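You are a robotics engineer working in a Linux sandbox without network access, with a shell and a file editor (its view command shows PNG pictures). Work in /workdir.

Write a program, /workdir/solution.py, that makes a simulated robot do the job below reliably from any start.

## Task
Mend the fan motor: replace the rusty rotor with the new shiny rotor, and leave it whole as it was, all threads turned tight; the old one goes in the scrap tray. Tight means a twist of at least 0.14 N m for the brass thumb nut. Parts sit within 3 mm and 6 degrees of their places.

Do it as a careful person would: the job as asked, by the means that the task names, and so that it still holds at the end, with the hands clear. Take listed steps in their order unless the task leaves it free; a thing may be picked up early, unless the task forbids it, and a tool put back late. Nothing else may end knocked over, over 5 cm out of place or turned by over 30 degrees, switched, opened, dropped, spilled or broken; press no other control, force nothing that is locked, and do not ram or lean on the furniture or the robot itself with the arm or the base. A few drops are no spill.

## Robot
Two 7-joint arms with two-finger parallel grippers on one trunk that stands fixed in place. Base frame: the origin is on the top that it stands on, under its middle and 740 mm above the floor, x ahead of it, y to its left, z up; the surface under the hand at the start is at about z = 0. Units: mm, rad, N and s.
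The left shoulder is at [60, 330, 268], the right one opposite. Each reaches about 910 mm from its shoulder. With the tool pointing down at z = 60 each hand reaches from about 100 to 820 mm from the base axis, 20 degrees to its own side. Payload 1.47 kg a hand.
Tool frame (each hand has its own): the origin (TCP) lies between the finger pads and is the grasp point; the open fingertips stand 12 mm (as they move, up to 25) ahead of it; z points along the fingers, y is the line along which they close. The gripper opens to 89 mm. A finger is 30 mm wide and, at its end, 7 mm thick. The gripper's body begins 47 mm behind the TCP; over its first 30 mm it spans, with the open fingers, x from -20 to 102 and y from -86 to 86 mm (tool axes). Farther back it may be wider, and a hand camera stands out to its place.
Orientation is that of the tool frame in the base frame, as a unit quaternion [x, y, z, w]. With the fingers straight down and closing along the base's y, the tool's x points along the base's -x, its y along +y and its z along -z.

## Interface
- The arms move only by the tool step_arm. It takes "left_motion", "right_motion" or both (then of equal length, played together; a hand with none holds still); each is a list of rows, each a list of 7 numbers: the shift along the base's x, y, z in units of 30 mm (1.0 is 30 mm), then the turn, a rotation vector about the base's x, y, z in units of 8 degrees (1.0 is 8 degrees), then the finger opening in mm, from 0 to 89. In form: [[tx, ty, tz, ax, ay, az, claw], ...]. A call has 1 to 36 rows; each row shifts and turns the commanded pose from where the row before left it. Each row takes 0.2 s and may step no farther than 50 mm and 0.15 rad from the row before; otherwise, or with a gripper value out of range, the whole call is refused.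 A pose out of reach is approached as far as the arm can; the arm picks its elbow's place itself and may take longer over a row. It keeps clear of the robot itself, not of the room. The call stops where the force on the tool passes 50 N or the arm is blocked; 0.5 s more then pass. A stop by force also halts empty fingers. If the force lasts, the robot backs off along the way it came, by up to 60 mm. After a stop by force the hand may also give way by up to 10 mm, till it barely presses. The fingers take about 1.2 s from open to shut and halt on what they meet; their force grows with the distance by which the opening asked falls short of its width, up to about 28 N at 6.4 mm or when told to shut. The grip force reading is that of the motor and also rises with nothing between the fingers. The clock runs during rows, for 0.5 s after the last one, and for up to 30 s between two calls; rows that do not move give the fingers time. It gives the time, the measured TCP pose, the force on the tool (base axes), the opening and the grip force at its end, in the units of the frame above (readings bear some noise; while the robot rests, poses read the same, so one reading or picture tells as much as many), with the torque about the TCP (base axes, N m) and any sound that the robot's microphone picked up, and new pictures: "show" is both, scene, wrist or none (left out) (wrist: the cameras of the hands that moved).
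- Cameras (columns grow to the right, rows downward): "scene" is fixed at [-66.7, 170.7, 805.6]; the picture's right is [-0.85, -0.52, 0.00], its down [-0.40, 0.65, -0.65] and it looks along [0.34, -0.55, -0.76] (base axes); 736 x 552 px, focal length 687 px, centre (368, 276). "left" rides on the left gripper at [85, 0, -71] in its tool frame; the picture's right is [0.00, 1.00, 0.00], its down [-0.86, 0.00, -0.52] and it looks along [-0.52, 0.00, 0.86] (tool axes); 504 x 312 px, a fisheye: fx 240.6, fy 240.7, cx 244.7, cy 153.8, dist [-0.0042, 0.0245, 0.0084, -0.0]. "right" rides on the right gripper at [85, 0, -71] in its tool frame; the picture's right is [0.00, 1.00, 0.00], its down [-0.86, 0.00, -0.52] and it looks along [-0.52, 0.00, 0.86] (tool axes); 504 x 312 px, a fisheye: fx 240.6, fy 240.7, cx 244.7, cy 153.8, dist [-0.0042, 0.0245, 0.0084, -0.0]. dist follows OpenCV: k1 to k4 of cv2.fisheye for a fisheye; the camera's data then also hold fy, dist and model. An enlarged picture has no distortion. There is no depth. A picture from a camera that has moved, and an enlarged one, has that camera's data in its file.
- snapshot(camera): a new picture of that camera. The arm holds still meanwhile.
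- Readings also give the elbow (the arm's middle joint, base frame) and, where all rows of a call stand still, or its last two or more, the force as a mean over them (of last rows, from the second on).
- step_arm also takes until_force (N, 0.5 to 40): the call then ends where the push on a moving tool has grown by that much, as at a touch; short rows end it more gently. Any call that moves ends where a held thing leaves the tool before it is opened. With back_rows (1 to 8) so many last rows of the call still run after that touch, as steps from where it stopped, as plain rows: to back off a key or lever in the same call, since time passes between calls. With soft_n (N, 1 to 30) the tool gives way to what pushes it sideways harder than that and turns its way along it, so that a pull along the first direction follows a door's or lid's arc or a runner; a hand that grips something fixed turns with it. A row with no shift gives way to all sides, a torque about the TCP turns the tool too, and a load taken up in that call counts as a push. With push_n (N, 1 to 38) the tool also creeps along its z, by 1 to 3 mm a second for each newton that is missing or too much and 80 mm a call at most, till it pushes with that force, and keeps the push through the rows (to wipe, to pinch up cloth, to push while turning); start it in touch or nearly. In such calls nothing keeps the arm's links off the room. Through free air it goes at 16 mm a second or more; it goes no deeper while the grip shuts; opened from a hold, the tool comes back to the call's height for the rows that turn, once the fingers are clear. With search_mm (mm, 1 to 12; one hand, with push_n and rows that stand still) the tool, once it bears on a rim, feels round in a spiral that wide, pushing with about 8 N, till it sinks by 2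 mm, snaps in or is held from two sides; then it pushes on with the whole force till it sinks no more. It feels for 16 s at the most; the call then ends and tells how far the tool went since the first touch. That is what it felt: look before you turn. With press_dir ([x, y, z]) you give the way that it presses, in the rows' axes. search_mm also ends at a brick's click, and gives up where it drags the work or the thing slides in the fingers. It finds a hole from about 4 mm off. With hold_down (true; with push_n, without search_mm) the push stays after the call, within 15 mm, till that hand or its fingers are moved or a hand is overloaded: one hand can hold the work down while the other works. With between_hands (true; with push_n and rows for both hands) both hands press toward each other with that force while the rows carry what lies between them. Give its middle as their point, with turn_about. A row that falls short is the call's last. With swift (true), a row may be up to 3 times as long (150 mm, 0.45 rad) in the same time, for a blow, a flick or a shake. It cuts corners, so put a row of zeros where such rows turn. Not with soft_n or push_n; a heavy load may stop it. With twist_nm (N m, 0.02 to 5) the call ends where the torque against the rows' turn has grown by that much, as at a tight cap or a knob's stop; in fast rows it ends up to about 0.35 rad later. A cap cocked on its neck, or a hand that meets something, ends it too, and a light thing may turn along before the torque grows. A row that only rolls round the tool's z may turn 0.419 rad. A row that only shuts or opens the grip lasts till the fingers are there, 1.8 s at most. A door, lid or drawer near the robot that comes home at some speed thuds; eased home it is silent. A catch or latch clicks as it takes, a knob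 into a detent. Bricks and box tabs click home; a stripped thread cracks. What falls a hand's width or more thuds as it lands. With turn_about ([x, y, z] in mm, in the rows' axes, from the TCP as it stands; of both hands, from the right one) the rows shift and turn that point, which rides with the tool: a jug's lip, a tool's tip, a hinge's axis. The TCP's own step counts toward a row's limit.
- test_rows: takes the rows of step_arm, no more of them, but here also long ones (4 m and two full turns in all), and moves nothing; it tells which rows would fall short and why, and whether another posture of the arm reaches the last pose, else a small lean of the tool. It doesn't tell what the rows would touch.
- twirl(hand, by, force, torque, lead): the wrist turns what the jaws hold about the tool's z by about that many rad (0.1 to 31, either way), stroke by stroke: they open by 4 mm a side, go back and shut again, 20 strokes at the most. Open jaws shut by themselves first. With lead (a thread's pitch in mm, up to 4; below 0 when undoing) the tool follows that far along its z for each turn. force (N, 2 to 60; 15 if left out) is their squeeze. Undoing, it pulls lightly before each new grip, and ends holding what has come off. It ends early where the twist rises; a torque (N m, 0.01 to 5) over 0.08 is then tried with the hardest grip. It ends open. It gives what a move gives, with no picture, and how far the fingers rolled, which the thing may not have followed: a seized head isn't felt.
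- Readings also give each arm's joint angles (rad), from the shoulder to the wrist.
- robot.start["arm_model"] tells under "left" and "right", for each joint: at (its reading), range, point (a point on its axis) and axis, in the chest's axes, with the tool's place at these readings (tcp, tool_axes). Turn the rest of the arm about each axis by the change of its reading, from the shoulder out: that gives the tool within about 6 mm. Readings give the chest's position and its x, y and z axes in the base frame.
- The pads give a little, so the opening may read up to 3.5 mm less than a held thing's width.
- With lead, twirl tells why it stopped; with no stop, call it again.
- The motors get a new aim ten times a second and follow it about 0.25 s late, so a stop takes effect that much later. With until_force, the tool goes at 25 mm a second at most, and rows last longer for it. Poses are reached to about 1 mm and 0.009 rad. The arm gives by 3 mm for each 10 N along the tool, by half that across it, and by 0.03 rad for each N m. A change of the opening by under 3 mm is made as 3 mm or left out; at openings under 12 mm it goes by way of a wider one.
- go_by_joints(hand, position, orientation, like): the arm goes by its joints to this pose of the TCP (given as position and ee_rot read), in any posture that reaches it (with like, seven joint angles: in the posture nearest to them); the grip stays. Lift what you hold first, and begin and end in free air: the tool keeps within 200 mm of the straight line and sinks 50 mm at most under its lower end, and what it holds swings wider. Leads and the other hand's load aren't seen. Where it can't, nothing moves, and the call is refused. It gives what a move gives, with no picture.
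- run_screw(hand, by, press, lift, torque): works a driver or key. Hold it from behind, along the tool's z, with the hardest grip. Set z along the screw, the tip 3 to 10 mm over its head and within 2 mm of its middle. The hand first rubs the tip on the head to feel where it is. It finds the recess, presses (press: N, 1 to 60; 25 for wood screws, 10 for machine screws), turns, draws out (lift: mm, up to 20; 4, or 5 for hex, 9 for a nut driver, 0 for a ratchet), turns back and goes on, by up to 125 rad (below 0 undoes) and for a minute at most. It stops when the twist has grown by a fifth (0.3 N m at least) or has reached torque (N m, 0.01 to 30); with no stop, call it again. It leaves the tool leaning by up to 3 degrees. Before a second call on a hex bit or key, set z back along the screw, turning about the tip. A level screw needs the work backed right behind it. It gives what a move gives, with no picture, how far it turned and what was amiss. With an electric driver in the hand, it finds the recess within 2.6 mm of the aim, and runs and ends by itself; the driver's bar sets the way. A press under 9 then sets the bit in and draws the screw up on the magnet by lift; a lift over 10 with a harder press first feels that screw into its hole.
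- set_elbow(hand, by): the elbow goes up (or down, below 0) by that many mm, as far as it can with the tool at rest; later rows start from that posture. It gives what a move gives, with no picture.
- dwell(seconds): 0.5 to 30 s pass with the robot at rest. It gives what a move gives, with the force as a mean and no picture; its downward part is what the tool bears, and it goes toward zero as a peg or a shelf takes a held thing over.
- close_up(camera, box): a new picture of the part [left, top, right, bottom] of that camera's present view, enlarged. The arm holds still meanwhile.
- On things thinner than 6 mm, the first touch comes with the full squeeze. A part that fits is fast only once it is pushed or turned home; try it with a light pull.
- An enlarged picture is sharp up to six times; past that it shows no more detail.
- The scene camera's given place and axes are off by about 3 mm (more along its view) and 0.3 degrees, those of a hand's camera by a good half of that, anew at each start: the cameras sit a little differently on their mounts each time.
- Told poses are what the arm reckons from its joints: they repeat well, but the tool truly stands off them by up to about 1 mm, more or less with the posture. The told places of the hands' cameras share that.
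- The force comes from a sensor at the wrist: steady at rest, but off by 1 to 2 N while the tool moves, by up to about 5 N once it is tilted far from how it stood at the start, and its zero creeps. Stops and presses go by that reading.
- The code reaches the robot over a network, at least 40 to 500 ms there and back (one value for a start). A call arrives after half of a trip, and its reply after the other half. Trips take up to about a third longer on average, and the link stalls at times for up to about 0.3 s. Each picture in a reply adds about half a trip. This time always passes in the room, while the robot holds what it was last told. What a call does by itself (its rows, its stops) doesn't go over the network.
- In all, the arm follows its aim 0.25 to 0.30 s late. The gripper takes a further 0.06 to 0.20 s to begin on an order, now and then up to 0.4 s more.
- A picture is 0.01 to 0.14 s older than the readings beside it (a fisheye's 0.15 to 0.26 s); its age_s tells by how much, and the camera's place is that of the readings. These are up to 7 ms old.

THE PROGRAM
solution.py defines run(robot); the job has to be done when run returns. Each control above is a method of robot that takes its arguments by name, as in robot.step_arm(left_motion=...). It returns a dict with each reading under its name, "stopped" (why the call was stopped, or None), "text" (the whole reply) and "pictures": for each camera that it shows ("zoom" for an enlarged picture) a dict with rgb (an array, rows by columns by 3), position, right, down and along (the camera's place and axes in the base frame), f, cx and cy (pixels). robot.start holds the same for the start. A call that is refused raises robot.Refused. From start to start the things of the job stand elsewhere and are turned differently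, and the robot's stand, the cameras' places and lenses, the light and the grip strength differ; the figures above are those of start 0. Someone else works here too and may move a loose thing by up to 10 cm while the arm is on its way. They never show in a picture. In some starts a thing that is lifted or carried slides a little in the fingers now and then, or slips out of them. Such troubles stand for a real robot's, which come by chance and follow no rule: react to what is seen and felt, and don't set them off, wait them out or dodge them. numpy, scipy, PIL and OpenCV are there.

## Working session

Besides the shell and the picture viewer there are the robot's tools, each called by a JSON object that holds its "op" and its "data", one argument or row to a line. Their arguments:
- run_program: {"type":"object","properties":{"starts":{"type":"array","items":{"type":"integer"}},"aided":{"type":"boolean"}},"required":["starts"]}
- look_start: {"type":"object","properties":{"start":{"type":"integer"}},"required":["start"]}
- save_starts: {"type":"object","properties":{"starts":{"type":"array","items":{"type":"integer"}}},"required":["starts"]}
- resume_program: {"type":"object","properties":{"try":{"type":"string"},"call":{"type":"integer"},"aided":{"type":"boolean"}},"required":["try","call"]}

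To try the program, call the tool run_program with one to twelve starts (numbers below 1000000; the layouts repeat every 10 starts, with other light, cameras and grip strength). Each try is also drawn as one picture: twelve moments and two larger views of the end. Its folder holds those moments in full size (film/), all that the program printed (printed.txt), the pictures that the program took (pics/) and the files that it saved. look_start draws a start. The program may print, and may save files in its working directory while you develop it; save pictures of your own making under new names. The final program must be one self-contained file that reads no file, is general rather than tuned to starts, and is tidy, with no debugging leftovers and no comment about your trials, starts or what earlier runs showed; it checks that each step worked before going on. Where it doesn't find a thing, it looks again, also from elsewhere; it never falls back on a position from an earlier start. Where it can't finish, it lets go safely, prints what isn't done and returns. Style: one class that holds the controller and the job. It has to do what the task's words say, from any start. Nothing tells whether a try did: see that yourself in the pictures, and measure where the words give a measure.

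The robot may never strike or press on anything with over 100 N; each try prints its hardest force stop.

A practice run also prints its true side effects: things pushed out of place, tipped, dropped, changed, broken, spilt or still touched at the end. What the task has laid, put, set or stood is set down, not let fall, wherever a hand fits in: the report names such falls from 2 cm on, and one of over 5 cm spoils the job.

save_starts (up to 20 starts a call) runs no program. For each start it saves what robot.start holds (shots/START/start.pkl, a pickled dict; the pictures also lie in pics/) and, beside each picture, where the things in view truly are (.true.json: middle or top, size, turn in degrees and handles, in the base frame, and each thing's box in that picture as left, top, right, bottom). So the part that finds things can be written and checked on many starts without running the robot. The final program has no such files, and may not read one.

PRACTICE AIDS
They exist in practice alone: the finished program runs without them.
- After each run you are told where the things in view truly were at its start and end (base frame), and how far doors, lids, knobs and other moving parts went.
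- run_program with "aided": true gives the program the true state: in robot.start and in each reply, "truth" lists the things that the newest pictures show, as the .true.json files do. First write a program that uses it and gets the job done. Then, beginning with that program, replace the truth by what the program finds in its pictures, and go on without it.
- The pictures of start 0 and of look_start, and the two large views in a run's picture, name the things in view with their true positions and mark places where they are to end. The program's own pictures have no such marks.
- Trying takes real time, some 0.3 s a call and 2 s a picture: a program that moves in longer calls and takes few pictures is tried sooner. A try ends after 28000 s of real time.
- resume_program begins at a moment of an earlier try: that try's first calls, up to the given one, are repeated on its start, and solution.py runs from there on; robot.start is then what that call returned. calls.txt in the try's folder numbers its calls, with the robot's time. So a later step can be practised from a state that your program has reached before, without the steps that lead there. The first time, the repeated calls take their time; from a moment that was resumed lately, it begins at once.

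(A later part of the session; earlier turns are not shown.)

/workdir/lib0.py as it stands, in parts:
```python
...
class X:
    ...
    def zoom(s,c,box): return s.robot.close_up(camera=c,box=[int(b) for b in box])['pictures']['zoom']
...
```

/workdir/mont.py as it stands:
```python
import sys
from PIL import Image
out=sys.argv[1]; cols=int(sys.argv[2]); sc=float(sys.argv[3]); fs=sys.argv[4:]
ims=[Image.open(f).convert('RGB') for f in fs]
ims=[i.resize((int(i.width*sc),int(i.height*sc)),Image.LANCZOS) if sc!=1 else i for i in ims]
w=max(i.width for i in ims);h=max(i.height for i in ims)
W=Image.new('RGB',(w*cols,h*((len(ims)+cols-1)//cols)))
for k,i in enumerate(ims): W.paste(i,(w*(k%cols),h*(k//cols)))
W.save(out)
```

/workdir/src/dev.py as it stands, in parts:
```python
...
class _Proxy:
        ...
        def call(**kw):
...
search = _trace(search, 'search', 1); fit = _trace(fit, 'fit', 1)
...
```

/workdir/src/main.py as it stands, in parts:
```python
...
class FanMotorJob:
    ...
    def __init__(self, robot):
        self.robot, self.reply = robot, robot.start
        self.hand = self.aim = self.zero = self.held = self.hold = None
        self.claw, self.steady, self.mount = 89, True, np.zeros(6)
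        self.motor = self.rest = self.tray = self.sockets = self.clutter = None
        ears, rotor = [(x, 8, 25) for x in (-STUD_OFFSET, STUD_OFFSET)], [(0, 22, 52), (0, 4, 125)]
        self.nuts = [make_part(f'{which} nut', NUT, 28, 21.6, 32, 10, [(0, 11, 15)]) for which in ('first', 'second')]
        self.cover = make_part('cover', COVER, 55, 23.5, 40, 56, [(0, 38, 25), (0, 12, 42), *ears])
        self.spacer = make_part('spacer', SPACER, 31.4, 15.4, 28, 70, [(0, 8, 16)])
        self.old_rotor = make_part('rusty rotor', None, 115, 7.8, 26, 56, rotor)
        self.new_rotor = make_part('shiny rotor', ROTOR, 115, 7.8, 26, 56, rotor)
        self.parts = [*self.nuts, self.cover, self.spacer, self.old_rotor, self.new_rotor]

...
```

```bash
cd /workdir && cat > lg.sh <<'E'
#!/bin/bash
# lg.sh run from-call to-call [exclude] [width]
awk -v a=$2 -v b=$3 '{ if ($1 ~ /^[0-9]+$/) n=$1; if (n>=a && n<=b) print }' runs/$1/log.txt | sed -E "s/ +/ /g; s/\[ /[/g; s/ \]/]/g; s/ r[0-9]+ / /; s/ t[0-9]+\.[0-9] / /; s/ q3 [-0-9.]+//; s/stopped in row ([0-9]+) \((right|left) hand\): the force on the tool changed.*/TOUCH\1/; s/\{'until_force': ([0-9.]+)\}/uf\1/; s/\/tilt0.0//g; s/brass thumb //; s/motor end //" | grep -v -E "${4:-^$}" | cut -c1-${5:-170}
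E
grep -E '^(17[4-9]|18[0-9]|19[0-9]) ' runs/017_start45/hold.txt | tr '\n' ';' | sed 's/shiny rotor//g; s/ \+/ /g'; echo; ./lg.sh 017_start45 174 245 'close_up|search|visit|test|^ == (check|sight)' | head -110
```

```text
175 [-1.1 -0.6 -0.2] tilt 0;176 [0. 0.2 0.3] tilt 0;177 [-1.9 0.4 4.3] tilt 1;178 [-0.9 -0.1 3.9] tilt 1;181 [-1. 0.5 4.7] tilt 1;182 [-0.8 -0.2 4.3] tilt 1;183 [-1.4 -0.1 3.8] tilt 0;184 [-0.4 -0.2 3.7] tilt 1;185 [-0.1 -0.3 3.7] tilt 1;186 [-0.3 -0.4 3.7] tilt 0;187 [-0.2 -0.2 3.4] tilt 1;188 [0.1 0. 3.4] tilt 1;189 [-0.5 -0.3 3.4] tilt 1;190 [0.2 0.1 3.5] tilt 1;191 [0. 0.2 3.5] tilt 1;192 [-0.8 0.1 3.3] tilt 1;193 [-0.8 0.1 4.2] tilt 1;196 [-0.5 -0.7 3.9] tilt 0;197 [-0.3 -0.3 3.6] tilt 1;198 [-0.1 -0.3 3.3] tilt 0;199 [ 0.1 -0.6 3.2] tilt 1;
 174 step2 [256.6 -67.2 126.5] yaw52.7/tilt0.1 F [1. -1.1 0.1] T [-0.08 -0.17 0.02] op 7.7 27.7 
 T shiny rotor (255,-69,75,-70,0)
 T cover (151,-69,31,-46,0)
 T motor parts rest (186,-36,15,-70,0)
 -> close_on => True
 175 step1 [257. -67.8 151.8] yaw52.7/tilt0.3 F [-0.7 -0.2 -3.1] T [0.03 -0.11 0.01] op 7.7 27.9 uf9 
 T shiny rotor (255,-69,100,-71,0)
 T cover (150,-69,31,-46,0)
 T motor parts rest (185,-36,15,-70,0)
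 176 step4 [255.7 -68.2 279.3] yaw52.7/tilt0.3 F [-0.5 -0.2 -3.3] T [0.03 -0.1 0.01] op 7.7 27.9 
 T shiny rotor (255,-69,227,-71,0)
 177 go_b [209.5 -260.6 280.3] yaw24.8/tilt0.2 F [-0.3 -0.3 -3.] T [0.04 -0.03 0.02] op 7.7 27.8 
 T shiny rotor (207,-262,224,-102,1)
 T shiny rotor (208,-261,224,-102,1)
 -> fit arr42 [209.75 -260.75 0.] yaw87.8 => ([209.91 -260.69 0.] yaw87.8 [-0.29 1.97 1.02 0. 0. 0.] 0.76)
== check_in_hand
 -> fit arr40 [208.8 -260.47 165.4] yaw-27.8/tilt0.2 => ([210.58 -260.12 165.4] yaw-27.8/tilt0.2 [-0.29 1.97 1.02 0. 0. 0.] 0.42)
 -> check_in_hand => ([1.77 0.43 -0.] 0.42)
== insert shiny rotor ([210.25 -260.62 40.] yaw87.8) (-2 2)
 181 step1 [211.3 -260.5 274.7] yaw25.0/tilt0.3 F [-0.4 0. -3.] T [0. -0.06 0.02] op 7.7 28.4 
 T shiny rotor (210,-262,218,-102,1)
 182 step2 [211.3 -260.3 225.3] yaw25.0/tilt0.4 F [-0.3 -0.3 -2.9] T [0.03 -0.05 0.01] op 7.7 27.9 
 T shiny rotor (210,-261,169,-102,1)
 183 step19 [211.9 -260.1 158.8] yaw25.0/tilt0.3 F [-0.3 0.2 -2.8] T [0.16 -0.09 0.01] op 7.7 27.7 uf4 TOUCH19
 T shiny rotor (210,-261,103,-103,0)
 T shiny rotor (210,-260,103,-99,1)
 185 step1 [211.1 -259.3 158.7] yaw27.4/tilt0.5 F [-0.1 -0.4 0.2] T [0.03 -0.02 0.01] op 7.7 27.7 
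 186 step3 [211.3 -259.3 158.7] yaw27.4/tilt0.5 F [-0.4 -0.3 -2.2] T [0.02 -0.02 0.01] op 7.7 27.6 uf4 TOUCH3
 T shiny rotor (210,-260,103,-99,0)
 T shiny rotor (210,-261,103,-97,1)
 188 step1 [210.5 -259.7 158.4] yaw29.5/tilt0.9 F [-0.8 0. 0.4] T [0.05 -0.02 0.02] op 7.7 27.7 
 189 step3 [210.2 -259.7 158.4] yaw29.5/tilt0.9 F [-0.5 -0.1 -1.7] T [0.06 0.07 0.01] op 7.7 28.0 uf4 TOUCH2
 T shiny rotor (209,-261,103,-97,1)
 190 step2 [210.3 -259.6 222.5] yaw29.5/tilt1.0 F [-0.6 -0.1 -3.] T [0.01 -0.09 0.01] op 7.7 27.8 uf9 
 T shiny rotor (210,-261,167,-97,1)
 -> insert => False
 191 step2 [210.4 -259.4 280.5] yaw29.5/tilt1.0 F [-0.4 -0.1 -2.7] T [0.02 -0.08 0.01] op 7.7 28.2 
 T shiny rotor (210,-261,225,-97,1)
 192 go_b [209.5 -260.5 280.3] yaw24.6/tilt0.4 F [-0.5 -0.4 -2.9] T [0.05 -0.07 0.01] op 7.7 27.5 
 T shiny rotor (208,-261,225,-102,1)
 T shiny rotor (208,-261,224,-102,1)
 -> fit arr42 [209.91 -260.69 0.] yaw87.8 => ([209.51 -261.1 0.] yaw88.0 [-0.29 1.97 1.02 0. 0. 0.] 0.76)
== check_in_hand
 -> fit arr40 [208.67 -260.2 165.7] yaw-28.0/tilt0.4 => ([210.8 -259.1 165.71] yaw-28.0/tilt0.4 [-0.29 1.97 1.02 0. 0. 0.] 0.45)
 -> check_in_hand => ([2.39 -0.11 -0.] 0.45)
== insert shiny rotor ([209.85 -261.03 40.] yaw88.0) (-2 2)
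 196 step1 [210.8 -260.6 274.9] yaw24.7/tilt0.4 F [-0.6 0.1 -2.9] T [-0.02 -0.09 0.01] op 7.7 28.6 
 T shiny rotor (209,-261,219,-102,0)
 197 step2 [211.4 -260.4 225.6] yaw24.7/tilt0.4 F [-0.6 -0.3 -2.8] T [0.03 -0.09 0.02] op 7.7 28.1 
 T shiny rotor (210,-261,170,-102,1)
 198 step19 [211.3 -260.4 158.3] yaw24.7/tilt0.4 F [-0.4 0.3 -2.4] T [0.03 -0.05 0.01] op 7.7 28.2 uf4 TOUCH19
 T shiny rotor (210,-261,103,-102,0)
 T shiny rotor (209,-261,103,-98,1)
 200 step1 [210.6 -261.2 158.2] yaw28.0/tilt0.4 F [-0.3 0. -3.] T [-0.02 -0.05 0.01] op 7.7 27.3 
 201 step3 [211.6 -260.6 158.1] yaw28.0/tilt0.4 F [-0.4 0. -3.] T [-0.01 -0.08 0.01] op 7.7 28.1 uf4 TOUCH3
 T shiny rotor (210,-261,103,-98,0)
 T shiny rotor (209,-262,103,-92,2)
 203 step1 [209.6 -261.4 158.4] yaw32.2/tilt0.5 F [5.8 -0.2 -2.9] T [-0.06 -0.39 0.05] op 7.7 27.9 
 204 step3 [209.6 -261.3 158.4] yaw32.0/tilt0.4 F [1.2 0.2 -2.1] T [-0.01 -0.08 0.] op 7.7 27.9 uf4 TOUCH2
 T shiny rotor (209,-261,103,-92,2)
 205 step2 [209.4 -261.7 163.8] yaw32.2/tilt0.6 F [1.6 -0.1 -1.3] T [-0.15 -0.12 0.] op 7.7 28.0 uf9 TOUCH1
 T shiny rotor (209,-262,108,-92,2)
 206 step2 [208.9 -261.7 165.5] yaw32.2/tilt0.6 F [3. -0.2 -1.8] T [-0.14 -0.11 0.] op 7.7 27.9 uf9 TOUCH1
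 T shiny rotor (209,-262,109,-92,2)
 207 step2 [207.8 -261.8 221.6] yaw32.2/tilt0.9 F [-0.3 -0.1 -3.3] T [0.01 -0.04 0.01] op 7.7 27.8 uf9 
 T shiny rotor (208,-261,165,-92,2)
 -> insert => False
== put_aside shiny rotor
 208 step2 [207.9 -261.8 279.8] yaw32.2/tilt0.9 F [-0.3 0. -3.1] T [0. -0.05 0.01] op 7.7 28.1 
 T shiny rotor (208,-261,223,-92,2)
 209 go_b [186.8 -36.9 280.5] yaw66.7/tilt0.1 F [-0.2 -0.2 -3.1] T [0.03 -0.03 0.02] op 7.7 27.2 
 T shiny rotor (187,-37,224,-58,2)
 -> fit arr36 [186.26 -36.54 0.] yaw20.0 => ([185.1 -36.21 0.] yaw19.8 [-0.29 1.97 1.02 0. 0. 0.] 0.76)
== insert shiny rotor ([253.97 -69.34 12.] None) (-8 8)
 212 step1 [186.9 -37.1 280.4] yaw53.5/tilt0.1 F [-0.4 -0.2 -2.9] T [0.02 -0.07 0.01] op 7.7 28.0 
 T shiny rotor (187,-37,224,-71,2)
 213 step2 [253.2 -67. 274.5] yaw53.4/tilt0.2 F [-0.4 -0.2 -3.] T [0.01 -0.06 0.01] op 7.7 28.3 
 T shiny rotor (254,-67,218,-71,2)
 214 step2 [253.3 -67.7 196.8] yaw53.4/tilt0.2 F [-0.3 -0.1 -3.1] T [0.01 -0.04 0.01] op 7.7 27.6 
 T shiny rotor (253,-67,140,-71,2)
 215 step21 [253.3 -67.9 148.7] yaw53.4/tilt0.3 F [-0.5 0.2 -2.6] T [-0.02 -0.05 0.01] op 7.7 27.7 uf4 TOUCH15
 T shiny rotor (253,-68,93,-72,1)
 T shiny rotor (255,-69,75,-73,0)
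 217 step1 [255.2 -67.7 130.8] yaw53.4/tilt0.4 F [-0.3 -0.1 -2.8] T [-0.02 -0.06 0.02] op 7.7 28.1 
 T shiny rotor (255,-68,75,-73,0)
 218 step4 [255.5 -67.4 131.] yaw53.4/tilt0.4 F [-0.1 0.1 -2.5] T [-0.01 -0.04 0.02] op 7.7 28.4 uf4 TOUCH2
 T shiny rotor (255,-69,75,-73,1)
== release
 219 step2 [255.5 -67.4 130.9] yaw53.4/tilt0.4 F [-0.3 0. -0.1] T [-0.01 -0.05 0.02] op 25.9 0.1 
 T shiny rotor (255,-69,75,-73,0)
 220 step4 [255.6 -67.7 196.3] yaw53.4/tilt0.4 F [-0.5 -0.1 -0.2] T [0. -0.08 0.02] op 25.9 0.1 
 -> insert => True
== pick_up shiny rotor
== locate shiny rotor
 221 step3 [256. -67.6 279.3] yaw53.4/tilt0.4 F [-0.3 0.1 -0.1] T [-0.02 -0.06 0.01] op 25.9 0.1 
 222 go_b [255.9 -68.4 279.3] yaw53.2/tilt0.3 F [-0.2 0. 0.] T [0. -0.03 0.02] op 25.9 0.1 
== sight shiny rotor 12
 -> fit arr40 [255.62 -67.81 16.5] yaw0.7 => ([255.89 -67.88 16.5] yaw0.7 [-0.29 1.97 1.02 0. 0. 0.] 0.95)
 -> sight => True
== choose_heading shiny rotor [255.89 -67.88 16.5] 15
== choose_heading shiny rotor [255.89 -67.88 16.5] 6
 -> choose_heading => 53.23
 226 step2 [255.1 -68.1 196.8] yaw53.2/tilt0.4 F [-0.5 -0.1 -0.2] T [0.01 -0.06 0.01] op 25.9 0.1 
 227 step1 [255.5 -67.6 181.4] yaw53.2/tilt0.4 F [-0.8 0. 0.] T [-0.02 -0.12 0.02] op 25.9 0.0 uf5 
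== sight shiny rotor 5
 -> fit arr40 [255.89 -67.08 16.5] yaw0.7 => ([256.41 -67.21 16.5] yaw0.7 [-0.29 1.97 1.02 0. 0. 0.] 0.60)
 -> sight => True
== close_on shiny rotor
 230 step1 [256.4 -66.9 181.6] yaw53.2/tilt0.3 F [-0.4 0.4 -0.4] T [-0.06 -0.06 0.02] op 25.9 0.0 
 231 step2 [255.9 -67.4 131.7] yaw53.2/tilt0.4 F [-0.4 0. 0.] T [0. -0.06 0.02] op 25.9 0.1 uf4 
```

```bash
cd /workdir && cat > ins.py <<'E'
import sys,re
for run in sys.argv[1:]:
    L=open(f'runs/{run}/log.txt').read().split('\n'); H={}
    for l in open(f'runs/{run}/hold.txt'):
        m=re.match(r'(\d+) (.*) \[(.*)\] tilt (\w+)',l); H[int(m[1])]=' '.join(m[3].split())+' t'+m[4]
    cur=None; chk=''
    for l in L:
        if '-> check_in_hand' in l: chk=re.sub(r'\s+',' ',l.split('=>')[1])
        m=re.match(r'== insert (.*?) \(\[(.*?)\]',l)
        if m:
            z=float(m[2].split()[2])+{'rotor':115,'spacer':31.4,'cover':55,'nut':28}[m[1].split()[-1]]; cur=[run[-2:],m[1].split()[-1],'sock' if z==127 else chk]; first=True; continue
        if cur:
            m=re.match(r'\s*(\d+) step\d+ \S+ \S+ \[(.*?)\]',l)
            if m and "'until_force': 4" in l:
                if first: cur.append(f'#{m[1]} hold({H.get(int(m[1])-1)})'); first=False
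                cur.append('%.1f'%(float(m[2].split()[2])-z)+('' if 'stopped' in l else 'free'))
            if 'search_mm' in l: cur.append('S')
            if '-> insert' in l:
                if len(cur)>5 or '-a' in sys.argv[0] or l.split()[-1]!='True': print(*cur,l.split()[-1])
                cur=None
E
python ins.py 017_start{45,48,61,64,67,69}; grep -h search_mm runs/017_start{45,69}/log.txt | sed -E 's/.*\}//; s/[0-9.]+/#/g' | sort | uniq -c
```

```text
45 rotor  ([ 1.77 0.43 -0. ] 0.42) #183 hold(-0.8 -0.2 4.3 t1) 3.8 S 3.7 S 3.4 False
45 rotor  ([ 2.39 -0.11 -0. ] 0.45) #198 hold(-0.3 -0.3 3.6 t1) 3.3 S 3.1 S 3.4 False
45 rotor sock #215 hold(1.3 -0.5 4.8 t2) 21.7 S 4.0 True
45 rotor  ([ 0.76 -0.37 -0.01] 0.45) #241 hold(-2.4 0.2 4.3 t1) 17.2 S 4.8 S 4.8 False
45 rotor  ([ 2.41 -0.15 -0.02] 0.45) #256 hold(-1. 0.4 4.3 t3) 17.2 S 4.7 S 4.5 False
45 rotor sock #271 hold(-1.3 0. 8.8 t2) 8.6 S 8.1 False
45 rotor sock #283 hold(-2.3 0.2 8.4 t1) 8.1 S 7.9 True
45 rotor  ([ 1.15 -0.05 -0. ] 0.33) #327 hold(-3.1 -0.1 8. t1) 22.3 S 7.9 False
45 rotor  ([ 2.57 0.16 -0. ] 0.40) #339 hold(-2.5 0.1 7.8 t3) 20.4 S 7.7 False
45 rotor sock #351 hold(-3.1 -0.3 8. t2) 23.9 S 7.7 True
45 rotor  ([-0.01 -0.33 0. ] 0.35) #377 hold(-3.9 -0.7 7.3 t1) 23.7 S 7.1 False
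45 rotor  ([2.11 0.03 0. ] 0.38) #389 hold(-2.4 -0.6 7.5 t4) 24.0 S 7.1 False
45 rotor sock #401 hold(-2.1 -0.1 9.8 t3) 27.6 S 27.4 S 27.1 False
45 rotor sock #416 hold(-5.9 0.4 9.3 t2) 27.2 S 26.8 S 26.5 False
45 rotor sock #431 hold(-5.8 -0.2 11.3 t2) 29.3 S 28.8 False
48 nut  ([0.17 0.08 0. ] 0.64) #275 hold(-0.1 0.1 0.5 t0) 8.7 S 4.8 True
61 cover  ([ 0.77 -0.22 0. ] 0.55) #233 hold(0.1 -0.2 -0.6 t1) 34.8 S 0.6 True
64 rotor  ([0.82 0.07 0. ] 0.15) #183 hold(-1.3 0.4 6.2 t1) 6.7 S 6.7 S 6.3 False
64 rotor  ([2.35 0.22 0. ] 0.35) #198 hold(-2. -0.2 6.3 t1) 6.2 S 6.2 S 6.0 False
64 rotor sock #213 hold(-1.9 0.4 5.5 t2) 23.8 S 23.5 S 5.2 True
64 cover  ([0.06 0.08 0. ] 0.28) #319 hold(-0.3 -0.3 0.2 t0) 35.3 S 35.0 S 1.0 True
64 cover  ([-0.06 0.04 -0. ] 0.57) #371 hold(-0.4 -0.3 -0.8 t0) 33.3 S -0.9 True
64 nut  ([-0.17 -0.24 -0. ] 0.60) #458 hold(0.5 0.4 -0.6 t0) 8.0 S 4.6 True
67 cover  ([-0.36 0.05 -0. ] 0.64) #297 hold(-0.4 0.5 0. t0) 0.0free False
67 cover  ([-0.66 -0.02 -0.01] 0.68) #306 hold(0.4 0. 0.1 t0) 34.7 S 31.7 S -1.1 True
67 nut  ([0.64 0.15 0. ] 0.62) #339 hold(0.6 0.2 -0.4 t0) 8.0 S 3.6 True
69 rotor  ([ 2.73 0.12 -0. ] 0.62) #185 hold(0.1 0.7 2.8 t2) 17.7 S 2.0 S 1.8 False
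69 rotor  ([ 2.13 0.13 -0. ] 0.62) #200 hold(0.1 -0.2 2.3 t2) 1.9 S 1.6 S 1.4 False
69 rotor  ([ 0.91 -0.1 -0. ] 0.78) #239 hold(-1.8 -0.2 1.7 t0) 1.8 S 1.7 S 1.8 False
69 rotor  ([ 0.71 0.21 -0. ] 0.78) #254 hold(-1.7 1.1 1.7 t0) 11.3 S 1.5 True
69 cover  ([-0.19 -0.21 0. ] 0.25) #313 hold(0.1 0.4 0.5 t0) 35.3 S 0.1 True
69 nut  ([ 0.14 -0.3 0. ] 0.71) #387 hold(-0.4 0.9 -0.5 t1) 8.3 S 5.1 True
69 nut  ([-0.62 -0.14 0. ] 0.64) #449 hold(-0.5 -0. -0.7 t0) 7.8 S 3.9 True
      2  the left tool went since the first touch: [#, #, -#]
      1  the left tool went since the first touch: [#, -#, -#]
      1  the left tool went since the first touch: [#, -#, -#] | stopped in row # (left hand): it sank and bears again, or is held from two sides; the commanded pose is now the measured one
      1  the left tool went since the first touch: [-#, #, #] | stopped in row # (left hand): it sank and bears again, or is held from two sides; the commanded pose is now the measured one
      1  the left tool went since the first touch: [-#, #, -#]
      2  the left tool went since the first touch: [-#, #, -#] | stopped in row # (left hand): it sank and bears again, or is held from two sides; the commanded pose is now the measured one
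      1  the left tool went since the first touch: [-#, -#, #] | stopped in row # (left hand): it sank and bears again, or is held from two sides; the commanded pose is now the measured one
      1  the left tool went since the first touch: [-#, -#, -#]
      4  the right tool went since the first touch: [#, #, -#]
      5  the right tool went since the first touch: [#, #, -#] | stopped in row # (right hand): it sank and bears again, or is held from two sides; the commanded pose is now the measured one
      3  the right tool went since the first touch: [#, -#, -#]
      2  the right tool went since the first touch: [#, -#, -#] | stopped in row # (right hand): it sank and bears again, or is held from two sides; the commanded pose is now the measured one
      1  the right tool went since the first touch: [-#, #, #]
      1  the right tool went since the first touch: [-#, #, -#]
      2  the right tool went since the first touch: [-#, -#, #]
      3  the right tool went since the first touch: [-#, -#, -#]
```

```bash
cd /workdir && ./lg.sh 017_start69 311 320 'close_up|visit|test|^ == (check|sight)' 200; ./lg.sh 017_start64 318 329 'close_up|visit|test|^ == (check|sight)' 200;  ./lg.sh 017_start67 297 297 'close_up|visit|test|^ == (check|sight)' 300
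```

```text
 311 step1 [228.7 44.4 274.6] yaw-48.5/tilt0.1 F [-0.3 0.4 -1.] T [-0.06 -0.04 0.] op 23.7 27.9 
 T cover (229,44,240,-117,0)
 312 step2 [228. 44.6 216.9] yaw-48.5 F [-0.1 0.3 -0.9] T [-0.05 -0.02 0.] op 23.7 27.1 
 T cover (228,44,182,-117,0)
 313 step19 [228.5 43.7 180.3] yaw-48.6/tilt0.1 F [-0.2 0.9 0.] T [-0.13 -0.01 -0.01] op 23.7 27.4 uf4 TOUCH11
 T cover (228,43,146,-117,0)
 314 step2 [227.9 44.2 145.1] yaw-50.2/tilt1.5 F [0. 0.1 0.] T [-0.1 -0.01 0.] op 23.2 27.9 {'push_n': 4, 'search_mm': 3} the left tool went since the first touch: [-0.2, 0.1, -35.3] | stopped in row 
 T shiny rotor (228,44,103,-28,0)
 T nylon spacer (228,43,103,-105,0)
 T cover (228,44,111,-124,0)
 315 step1 [227.9 44.3 145.9] yaw-50.2/tilt1.5 F [-0.4 0. -1.3] T [-0.07 -0.08 -0.01] op 23.2 27.8 
 T cover (228,44,112,-124,0)
 316 step2 [228.2 43.4 145.1] yaw-50.2/tilt1.4 F [-0.2 0.8 -0.2] T [-0.15 -0.03 -0.01] op 23.2 28.0 uf4 TOUCH2
 T shiny rotor (228,43,103,-28,0)
 T cover (228,44,111,-124,0)
== release
 317 step2 [227.2 43.8 145.] yaw-50.2/tilt1.4 F [0.1 0.4 -0.2] T [-0.07 0. 0.] op 39.6 0.0 
 318 step3 [227.8 44.7 197.2] yaw-50.0/tilt1.4 F [-0.1 0.4 -0.3] T [-0.07 -0.01 -0.01] op 39.6 0.0 
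 -> insert => True
== cover_is_on
== sight cover 4
 -> search arr100 [227.86 44.08 90.] 4 => ([227.86 44.08 90.] yaw56.7 0.86)
 -> fit arr100 [227.86 44.08 90.] yaw56.7 => ([228.23 44.16 90.] yaw56.1 [1.13 0.14 3.03 0. 0. 0.] 0.81)
 -> sight => True
 -> cover_is_on => False
== take_off cover
== fetch cover
== take_from_motor cover
 318 step2 [219.9 92.5 216.6] yaw-61.7/tilt0.2 F [0.3 0.4 -0.9] T [-0.05 0.05 -0.01] op 23.1 28.4 
 T cover (220,93,182,-79,0)
 319 step19 [219.9 92.6 180.3] yaw-61.7 F [0.3 0.3 0.4] T [-0.1 0.07 -0.02] op 23.1 27.8 uf4 TOUCH12
 T cover (220,93,146,-79,0)
 320 step2 [221.2 94.3 180.] yaw-61.4/tilt0.1 F [-2.6 -0.6 3.3] T [-0.13 0.15 -0.05] op 23.1 28.2 {'push_n': 4, 'search_mm': 3} the left tool went since the first touch: [1.2, 1.8, -0.4]
 T shiny rotor (220,94,103,-48,1)
 T nylon spacer (220,94,103,-86,1)
 T cover (221,95,146,-77,0)
 321 step1 [221.5 94. 180.] yaw-61.4/tilt0.1 F [-3.1 -1.4 2.8] T [-0.07 0.15 -0.04] op 23.1 28.1 
 T nylon spacer (220,94,103,-85,1)
 322 step10 [221.2 94.1 180.] yaw-61.4/tilt0.3 F [-0.8 0.4 1.3] T [0. 0.09 0.] op 23.1 28.9 uf4 TOUCH2
 323 step2 [219.3 91.5 152.6] yaw-57.0/tilt3.0 F [0.2 -0.2 -1.7] T [-0.08 0.03 -0.01] op 23.1 27.7 {'push_n': 4, 'search_mm': 3} the left tool went since the first touch: [-2.1, -2.3, -27.3] | stopped
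 T shiny rotor (219,94,103,-43,0)
 T nylon spacer (219,93,103,-80,0)
 T cover (219,94,119,-72,3)
 324 step1 [219.2 91.7 154.1] yaw-57.0/tilt3.0 F [0.3 0.6 -0.7] T [-0.06 0.03 -0.01] op 23.1 28.3 
 T cover (219,94,120,-72,3)
 325 step3 [219.4 91.4 146.] yaw-57.0/tilt3.0 F [-0.1 0.9 -0.9] T [-0.07 0.04 0.01] op 23.1 28.0 uf4 TOUCH3
 T shiny rotor (219,93,103,-43,0)
 T nylon spacer (220,94,103,-80,0)
 T cover (219,93,112,-72,2)
== release
 326 step2 [219.4 91.4 146.] yaw-57.0/tilt3.0 F [0.4 0.4 0.1] T [-0.07 0.06 0.] op 39.6 0.1 
 T shiny rotor (219,94,103,-43,0)
 T cover (219,93,111,-72,0)
 327 step3 [219.3 91.7 196.9] yaw-56.8/tilt3.0 F [0.2 0.3 -0.2] T [-0.04 0.02 0.] op 39.6 0.1 
 -> insert => True
== cover_is_on
== sight cover 4
 -> search arr100 [219.61 93.01 90.] 4 => ([219.61 93.01 90.] yaw108.3 0.85)
 -> fit arr100 [219.61 93.01 90.] yaw108.3 => ([219.6 92.75 90.] yaw107.9 [1.7 -1.63 3.82 0. 0. 0.] 0.81)
 -> sight => True
 -> cover_is_on => False
== take_off cover
== fetch cover
== take_from_motor cover
 297 step19 [205. -321.4 145.] yaw2.9/tilt0.2 F [-1.1 -0.7 1.9] T [-0.02 0.01 -0.09] op 23.6 27.9 uf4 
 T nylon spacer (204,-322,103,-68,0)
 T cover (205,-322,111,-77,0)
```

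```bash
cd /workdir && grep -E '^29[5-8] ' runs/017_start67/err.txt; grep -E '^ +297 ' runs/017_start67/log.txt | cut -c1-400; grep -E '^29[6-8]' runs/017_start67/calls.txt | cut -c1-400; grep -B1 'T fan motor leaflet' runs/017_start63/log.txt | cut -c1-200;  ./lg.sh 017_start67 86 94 'close_up|visit|test|^ == (check|sight)|search|fit' 230; ./lg.sh 017_start67 157 160 'close_up|visit|test|^ == (check|sight)|search|fit' 230; ./lg.sh 017_start64 235 238 'close_up|visit|test|^ == (check|sight)|search|fit' 230;./lg.sh 017_start64 296 298 'close_up|visit|test|^ == (check|sight)|search|fit' 230
```

```text
295 -0.22 0.22 0.10 -0.11 -0.00 0.23
296 -0.22 0.62 1.00 -0.11 -0.12 0.23
297 0.08 0.62 3.90 -0.11 -0.12 0.11
298 -0.02 0.62 1.51 -0.11 -0.12 0.23
   297 step19 t532.2 r1221 [ 205.  -321.4  145. ] yaw2.9/tilt0.2 F [-1.1 -0.7  1.9] T [-0.02  0.01 -0.09] op 23.6 27.9 q3 0.01 {'until_force': 4} 
296 527.6 s step_arm
297 532.2 s step_arm
298 536.4 s step_arm
        T rusty rotor (185,-146,103,-70,0)
        T fan motor leaflet (430,-140,133,-96,0)
--
        T motor end cover (359,-460,246,-148,1)
        T fan motor leaflet (449,-149,133,-91,0)
 86 step14 [215.1 -368.6 148.5] yaw-154.5/tilt0.4 F [0.1 0.1 -0.6] T [-0.02 0.02 0.] op 30.4 0.0 
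 87 step15 [215.7 -368.7 150.1] yaw126.1/tilt0.3 F [-0.8 -0.1 -1.1] T [-0.05 0.06 0.01] op 21.9 27.9 
 T nut (300,10,8,13,0) (215,-368,128,1,0)
 88 step5 [215.2 -368.7 164.1] yaw126.0/tilt0.4 F [0.4 -0.2 -1.2] T [0.02 0.06 0.] op 21.9 27.7 uf5 
 T nut (300,10,8,13,0) (215,-368,142,1,0)
== put_aside second nut
 89 step4 [215.1 -368.4 278.9] yaw126.0/tilt0.4 F [-0.3 0.3 -0.8] T [-0.06 -0.04 0.] op 0.0 22.5 stopped in row 4 (right hand): the held thing left the tool; the commanded pose is now the measured one
 T nut (300,10,8,13,0) (215,-369,127,-3,0)
== recover second nut
 90 step2 [215.3 -368.5 279.] yaw126.0/tilt0.4 F [0. 0.3 -0.5] T [-0.05 0. 0.] op 32.0 0.1 
 91 step1 [215.1 -368.6 279.7] yaw126.0/tilt0.4 F [0.2 0.2 -0.2] T [-0.04 0.02 0.] op 32.0 0.0 
== take_off second nut
== fetch second nut
== unscrew second nut
 92 go_b [204.7 -322.2 279.7] yaw2.9/tilt0.2 F [0.2 -0.3 -0.3] T [0.04 0.03 0.] op 32.0 0.1 
== grip_on_stud second nut 3 1
 157 step6 [160.5 -28.6 86.3] yaw-18.3/tilt0.1 F [0.2 -0.2 -0.5] T [0.01 0.04 0.01] op 15.6 28.3 
 T nylon spacer (160,-29,62,-84,0)
 158 step16 [160.3 -29.1 65.5] yaw-18.3/tilt0.2 F [0. 0.2 -0.4] T [-0.03 0. 0.01] op 0.0 22.8 uf2.5 stopped in row 6 (right hand): the held thing left the tool; the commanded pose is now the measured one
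 T nylon spacer (159,-29,18,-90,0)
== recover spacer
 159 step2 [160.4 -29. 65.4] yaw-18.3/tilt0.1 F [-0.4 0.3 -0.2] T [-0.05 -0.05 0.01] op 28.1 0.1 
 160 step9 [160.1 -29.4 280.4] yaw-18.3/tilt0.1 F [0.2 0. -1.] T [0. 0.03 0.] op 28.1 0.2 
== take_off spacer
== fetch spacer
== pick_up spacer
== locate spacer
 235 step1 [282.9 330.4 157.6] yaw134.6/tilt0.1 F [0.1 0.2 -3.] T [-0.02 0.03 0.] op 7.6 27.9 uf9 
 T shiny rotor (285,329,100,129,0)
 236 step4 [282.9 330.1 249.1] yaw134.7/tilt0.2 F [0.5 0.2 -0.2] T [-0.02 0.08 0.] op 0.0 21.9 stopped in row 4 (left hand): the held thing left the tool; the commanded pose is now the measured one
 T shiny rotor (285,329,75,134,0)
== recover shiny rotor
 237 step2 [283.3 330.1 249.2] yaw134.7/tilt0.2 F [0.3 -0.2 0.] T [0.02 0.04 -0.01] op 26.1 0.0 
 238 step2 [282.9 330.4 280.] yaw134.7/tilt0.2 F [0.3 0. -0.3] T [-0.01 0.05 -0.01] op 26.1 0.0 
== put_on shiny rotor
== pick_up shiny rotor
== locate shiny rotor
 296 step2 [280. 578.5 55.4] yaw48.5/tilt0.1 F [0.2 0. -0.3] T [-0.01 0.02 -0.01] op 23.8 28.3 
 T cover (280,578,21,26,0)
 -> close_on => True
 297 step1 [279.8 578.2 79.3] yaw48.4/tilt0.1 F [0.4 0.1 -0.2] T [-0.03 0.07 0.] op 0.0 17.9 uf9 stopped in row 1 (left hand): the held thing left the tool; the commanded pose is now the measured one
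== recover cover
 298 step2 [279.7 578.1 79.3] yaw48.4/tilt0.1 F [0.5 0. -0.2] T [0. 0.08 -0.01] op 39.9 0.1 
```

```bash
cd /workdir && cat > tmp/y1.py <<'E'
import sys,re
for run in sys.argv[2:]:
    out=[];yaw=None;prev=None
    for l in open(f'runs/{run}/log.txt'):
        m=re.match(r'\s*(\d+) (?:step|go_b)\S* \S+ \S+ \[(.*?)\] yaw([-\d.]+).* op ([\d.]+) ([\d.]+)',l)
        if m: n,yaw,op,f=int(m[1]),float(m[3]),float(m[4]),float(m[5])
        m=re.match(r'\s*T motor end cover \((.*)\)',l)
        if m and yaw is not None and f>20 and 22.6<op<25:
            v=[int(x) for x in m[1].split(',')]; d=round((v[3]-yaw+180)%360-180)
            if prev is None or abs(d-prev)>1: out.append(f'{n}:{d}(z{v[2]},op{op})'); prev=d
    print(run,' '.join(out))
E
python tmp/y1.py x 017_start{41,48,49,60,61,62,63,64,66,67,69}; grep -E '^(9[0-9]) ' runs/017_start45/hold.txt | tr '\n' ';' | sed 's/second nut//g; s/ \+/ /g'; echo;  ./lg.sh 017_start64 407 422 'close_up|visit|test|^ == (check|sight)|search|fit' 200
```

```text
017_start41 111:-155(z172,op23.9)
017_start48 110:-113(z173,op23.5)
017_start49 163:-52(z111,op23.5) 298:-108(z21,op23.3)
017_start60 109:-107(z111,op23.1)
017_start61 107:-155(z111,op24.0)
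017_start62 109:-98(z111,op23.5) 111:-102(z246,op23.2) 232:-104(z111,op23.2)
017_start63 110:-126(z111,op23.9)
017_start64 108:-28(z172,op24.1) 110:-24(z245,op23.8) 296:-22(z21,op23.8) 313:-17(z246,op23.1) 323:-15(z119,op23.1)
017_start66 109:-98(z173,op23.7) 224:158(z31,op23.7)
017_start67 128:-81(z172,op23.6) 299:-77(z248,op23.1)
017_start69 108:-52(z111,op23.7) 303:-63(z21,op23.9) 306:-69(z245,op23.7) 314:-74(z111,op23.2) 331:-64(z172,op23.9) 332:-67(z246,op23.7) 333:-70(z246,op23.7) 333:-72(z246,op23.7) 338:-70(z67,op23.7) 339:-72(z21,op23.7)
90 [-0.2 -0. 1.8] tilt 0;91 [-0.3 0.2 1.9] tilt 0;94 [-0.1 0.1 4.5] tilt 0;95 [0.3 0.2 6.8] tilt 0;96 [0.2 0.1 6.2] tilt 0;
 407 step1 [228.3 42.7 196.9] yaw80.2/tilt0.2 F [0.3 0.5 0.2] T [-0.08 0.04 0.] op 32.3 0.1 
 408 step2 [228.1 42.9 149.8] yaw80.2/tilt0.2 F [0.3 0.6 0.2] T [-0.09 0.05 0.] op 32.3 0.0 uf4 
 409 step2 [227.3 43.1 149.5] yaw80.1/tilt0.4 F [-2.7 0.7 1.] T [-0.03 0.14 0.01] op 23.8 28.0 
 T nut (200,661,8,-25,0) (226,45,128,-162,20)
 -> close_on => True
 -> grip_on_stud => -280
 410 step15 [224.5 45.2 147.3] yaw160.0/tilt0.9 F [-11.3 5.4 3.5] T [0.07 0.37 0.01] op 21.1 27.9 {'twist_nm': 0.12} 
 T fan motor body (220,93,63,-83,0)
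 T shiny rotor (221,93,103,-42,0)
 T cover (221,93,111,-84,0)
 T nut (200,661,8,-25,0) (225,45,129,-95,15)
 411 step14 [228.1 42.2 149.3] yaw80.6/tilt0.3 F [0.6 0.7 0.2] T [-0.11 0.08 0.] op 30.4 0.1 
 T shiny rotor (220,93,103,-42,0)
 T cover (220,93,111,-84,0)
 T nut (200,661,8,-25,0) (225,45,127,-94,0)
 412 step15 [226.2 44.6 147.8] yaw160.5/tilt0.8 F [-5.6 5.7 3.8] T [0.13 0.13 0.02] op 21.1 27.6 {'twist_nm': 0.12} 
 T cover (220,93,111,-83,0)
 T nut (200,661,8,-25,0) (225,45,127,-4,0)
 413 step14 [227.7 42.9 148.3] yaw80.3/tilt0.2 F [0.2 0.7 0.3] T [-0.09 0.06 -0.01] op 30.4 0.0 
 414 step15 [225.7 44.5 147.] yaw160.4/tilt0.3 F [-4.8 6.1 3.6] T [0.14 0.18 0.01] op 21.1 27.9 {'twist_nm': 0.12} 
 T nut (200,661,8,-25,0) (225,45,126,85,0)
 415 step14 [228.4 42.6 147.6] yaw80.3/tilt0.3 F [0.4 0.4 0.] T [-0.07 0.06 -0.01] op 30.4 0.0 
 416 step15 [225.7 44.7 146.2] yaw160.4/tilt0.6 F [-4.6 6.5 3.4] T [0.03 0.18 0.02] op 21.1 27.6 {'twist_nm': 0.12} 
 T nut (200,661,8,-25,0) (226,45,125,175,0)
 417 step14 [228.9 42.6 147.1] yaw80.3/tilt0.1 F [0.3 0.6 0.2] T [-0.1 0.05 0.] op 30.4 0.2 
 T nut (200,661,8,-25,0) (226,45,126,175,0)
 418 step15 [225.4 44.7 145.7] yaw160.1/tilt0.5 F [-8.9 7.8 6.5] T [0.02 0.22 0.02] op 21.1 27.8 {'twist_nm': 0.12} 
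 T nut (200,661,8,-25,0) (226,45,125,-96,0)
 419 step14 [228.1 42.9 145.9] yaw80.6/tilt0.3 F [0.6 0.5 0.3] T [-0.09 0.09 0.] op 30.4 0.0 
 420 step15 [225.8 44.4 144.3] yaw160.1/tilt0.7 F [-5.1 7.3 4.2] T [-0.01 0.09 0.03] op 21.4 27.5 {'twist_nm': 0.12} 
 T nut (200,661,8,-25,0) (226,45,124,-8,0)
 421 step14 [228.5 42.7 145.3] yaw80.3/tilt0.4 F [0.2 0.7 0.2] T [-0.1 0.03 0.] op 30.4 0.1 
 422 step15 [225.6 44.6 143.9] yaw160.1/tilt0.5 F [-8.8 7.1 4.9] T [-0.02 0.21 0.03] op 21.4 27.8 {'twist_nm': 0.12} 
 T nut (200,661,8,-25,0) (226,45,124,81,0)
```

```bash
cd /workdir && ./lg.sh 017_start64 393 405 'close_up|visit|test|^ == (check|sight)|search' 200; python - <<'E'
import re,glob
v=[]
for f in sorted(glob.glob('runs/017_*/log.txt')):
    cur=0
    for l in open(f):
        if re.match(r'== insert \w+ nut',l): cur=1; o=[]
        m=re.match(r'\s*(\d+) step\d+ \S+ \S+ \[(.*?)\].* F \[(.*?)\]',l)
        if cur and m and "'until_force': 4" in l: o.append('%.1f'%(float(m[2].split()[2])-143))
        if cur and '-> insert' in l: cur=0; v.append('>'.join(o))
print(v)
E
for d in runs/017_*; do grep -A16 -- '^== tighten' $d/log.txt | grep -c . | tr '\n' ' '; done; echo; ./lg.sh 017_start61 148 164 'close_up|visit|test|^ == (check|sight)' 200
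```

```text
 393 go_b [219. 92.4 280.4] yaw-56.1/tilt0.3 F [0.3 0.5 -0.2] T [-0.08 0.05 0.] op 21.1 28.5 
 T nut (200,661,8,-25,0) (220,92,262,-161,0)
 -> fit arr42 [219.9 92.77 0.] yaw96.2 => ([219.8 92.64 0.] yaw96.2 [1.7 -1.63 3.82 0. 0. 0.] 0.74)
== check_in_hand
 -> fit arr42 [220. 92.53 252.] yaw143.9/tilt0.4 => ([219.52 92.91 252.] yaw143.9/tilt0.4 [1.7 -1.63 3.82 0. 0. 0.] 0.43)
 -> check_in_hand => ([-0.58 0.19 -0.] 0.43)
== insert second nut ([224.48 44.99 115.] yaw-0.2) (2.50 7)
 397 step2 [224.7 45.4 274.6] yaw-59.9/tilt0.4 F [0.3 0.4 -0.3] T [-0.07 0.06 -0.01] op 21.1 27.9 
 T nut (200,661,8,-25,0) (226,44,256,-165,0)
 398 step3 [224.4 46.5 167.3] yaw-59.8/tilt0.4 F [0.4 0.6 -0.3] T [-0.08 0.07 -0.01] op 21.1 27.5 
 T nut (200,661,8,-25,0) (225,46,149,-165,0)
 399 step7 [224.8 46.3 149.8] yaw-59.8/tilt0.3 F [-0.2 1.2 0.1] T [-0.1 0.09 0.] op 21.1 28.1 uf4 TOUCH7
 T nut (200,661,8,-25,0) (225,45,131,-165,0)
== release
 400 step2 [225.4 45.6 150.8] yaw-59.8/tilt0.3 F [0.5 0.6 0.1] T [-0.1 0.08 -0.01] op 32.3 0.0 
 T nut (200,661,8,-25,0) (226,44,128,-163,19)
 401 step3 [225.2 45.8 198.] yaw-59.8/tilt0.4 F [0.5 0.3 0.2] T [-0.06 0.07 0.] op 32.3 0.1 
 -> insert => True
== run_down second nut
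== grip_on_stud second nut 6.50 -1
 402 step1 [225.1 44.2 197.9] yaw-60.4/tilt0.3 F [0.2 0.4 0.] T [-0.05 0.03 0.] op 32.3 0.0 
== stroke_range second nut
 -> stroke_range => 140
== sight second nut 4
 -> fit arr42 [227.68 42.59 121.5] yaw140.0 => ([227.8 43.09 121.5] yaw140.0 [1.7 -1.63 3.82 0. 0. 0.] 0.69)
 -> sight => True
['4.7', '5.0', '8.7>4.8', '4.3', '5.4', '4.7', '4.6', '5.7', '4.5', '4.5', '5.0', '3.3', '4.4', '5.8', '6.8', '8.0>4.6', '4.9', '5.0', '8.0>3.6', '3.9', '8.3>5.1', '7.8>3.9']
35 0 35 35 35 35 35 35 35 35 35 35 
 148 step2 [189.2 -60.6 216.4] yaw64.3/tilt0.5 F [0.2 -0.1 -2.6] T [0.02 0.03 -0.01] op 7.6 27.8 uf9 
 T rusty rotor (189,-60,164,-91,0)
 149 step2 [189.7 -61.2 280.2] yaw64.3/tilt0.4 F [0.2 -0.2 -2.7] T [0.03 0.03 -0.01] op 7.6 28.0 
 T rusty rotor (190,-61,228,-91,0)
 150 go_b [246.4 -378.8 279.6] yaw-14.6/tilt0.2 F [0.3 -0.4 -2.4] T [0.07 0.03 -0.01] op 7.6 27.6 
 T rusty rotor (246,-379,227,-170,0)
 T rusty rotor (247,-379,227,-170,0)
 -> fit arr28 [246.43 -378.88 0.] yaw95.9 => ([249.12 -376.96 0.] yaw96.0 [0.07 -0.02 -1.3 0. -0. -0.] 0.50)
 154 step3 [246.7 -378.3 279.6] yaw-84.0/tilt0.3 F [0.2 -0.2 -2.7] T [0.05 0.04 0.] op 7.6 27.9 
 T rusty rotor (247,-378,227,121,0)
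 155 step5 [251.9 -396.9 199.6] yaw-84.2/tilt20.1 F [0.4 -0.4 -2.2] T [0.17 0.07 -0.02] op 7.6 28.1 
 T rusty rotor (254,-415,150,122,20)
 156 step2 [251.3 -397.6 158.5] yaw-84.2/tilt20.0 F [0.4 -0.5 -2.] T [0.2 0.07 -0.03] op 7.6 27.4 
 T rusty rotor (253,-415,109,122,19)
 157 step14 [251.6 -397.5 117.4] yaw-84.2/tilt20.1 F [0.3 -0.3 -1.9] T [0.13 0.07 -0.03] op 7.6 27.7 uf1.5 TOUCH13
 T rusty rotor (253,-408,67,122,6)
 158 step15 [251.8 -391.5 116.7] yaw-84.4/tilt20.6 F [0.3 -0.4 -2.2] T [0.14 0.05 -0.01] op 7.6 27.7 uf12 TOUCH2
 T rusty rotor (253,-405,67,122,11)
== release
 159 step2 [251.7 -391.4 116.6] yaw-84.3/tilt20.6 F [0.4 -0.5 0.8] T [0.12 0.07 -0.02] op 26.0 0.0 
 T rusty rotor (253,-343,29,172,83)
 T scrap tray (250,-375,16,-84,0)
 160 step4 [251.5 -391.6 200.4] yaw-84.3/tilt20.6 F [0.6 -0.5 0.3] T [0.09 0.08 -0.03] op 26.0 0.0 
 161 step3 [248.7 -377.5 280.3] yaw-83.8/tilt0.2 F [0.2 -0.2 0.3] T [0.04 0.03 -0.01] op 26.0 0.2 
 162 step3 [249.1 -377.3 280.1] yaw-13.6/tilt0.2 F [0.1 -0.2 0.5] T [0.05 0.03 0.] op 26.0 0.0 
 -> search arr22 [249.12 -376.96 0.] 80 => ([253.12 -364.96 0.] yaw90.0 0.61)
== put_on shiny rotor
== pick_up shiny rotor
== locate shiny rotor
```

```bash
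cd /workdir
cat > zp.py <<'E'
"""zp.py run call [call..] -> paths of the pictures taken by these calls"""
import sys,re,glob
def pics(run):
    z=sorted(glob.glob(f'runs/{run}/pics/*zoom.png'),key=lambda p:int(p.split('/')[-1].split('_')[0]))
    n=[int(l.split()[0]) for l in open(f'runs/{run}/log.txt') if re.match(r'\s*\d+ close_up',l)]
    return dict(zip(n,z))
def after(run,pat):
    """calls of the close_ups that precede log lines matching pat"""
    out=[];n=None
    for l in open(f'runs/{run}/log.txt'):
        if re.match(r'\s*\d+ close_up',l): n=int(l.split()[0])
        if re.search(pat,l): out.append((n,l))
    return out
if __name__=='__main__':
    P=pics(sys.argv[1]); print(*[P[int(c)] for c in sys.argv[2:]])
E
python - <<'E'
from zp import *
import os
fs=[]
for d in sorted(os.listdir('runs')):
    if d.startswith('017'):
        a=[x for x in after(d,r'fit arr28') if x[0]]; b=after(d,'search arr22'); P=pics(d)
        print(d,[x[1].split()[-1] for x in a],[x[1].split()[-1] for x in b])
        if d[-2:] in('61','49','62','67'): fs+=[P[a[0][0]],P[b[0][0]]]
os.system('python mont.py tmp/m.png 4 0.7 '+' '.join(fs))
E
```

```text
017_start41 ['0.54)'] ['0.54)']
017_start45 ['0.54)'] ['0.64)']
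017_start48 ['0.61)'] ['0.61)']
017_start49 ['0.68)'] ['0.61)']
017_start60 ['0.57)'] ['0.56)']
017_start61 ['0.50)'] ['0.61)']
017_start62 ['0.50)'] ['0.64)']
017_start63 ['0.50)'] ['0.55)']
017_start64 ['0.75)'] ['0.63)']
017_start66 ['0.50)'] ['0.59)']
017_start67 ['0.82)'] ['0.69)']
017_start69 ['0.75)'] ['0.60)']
```

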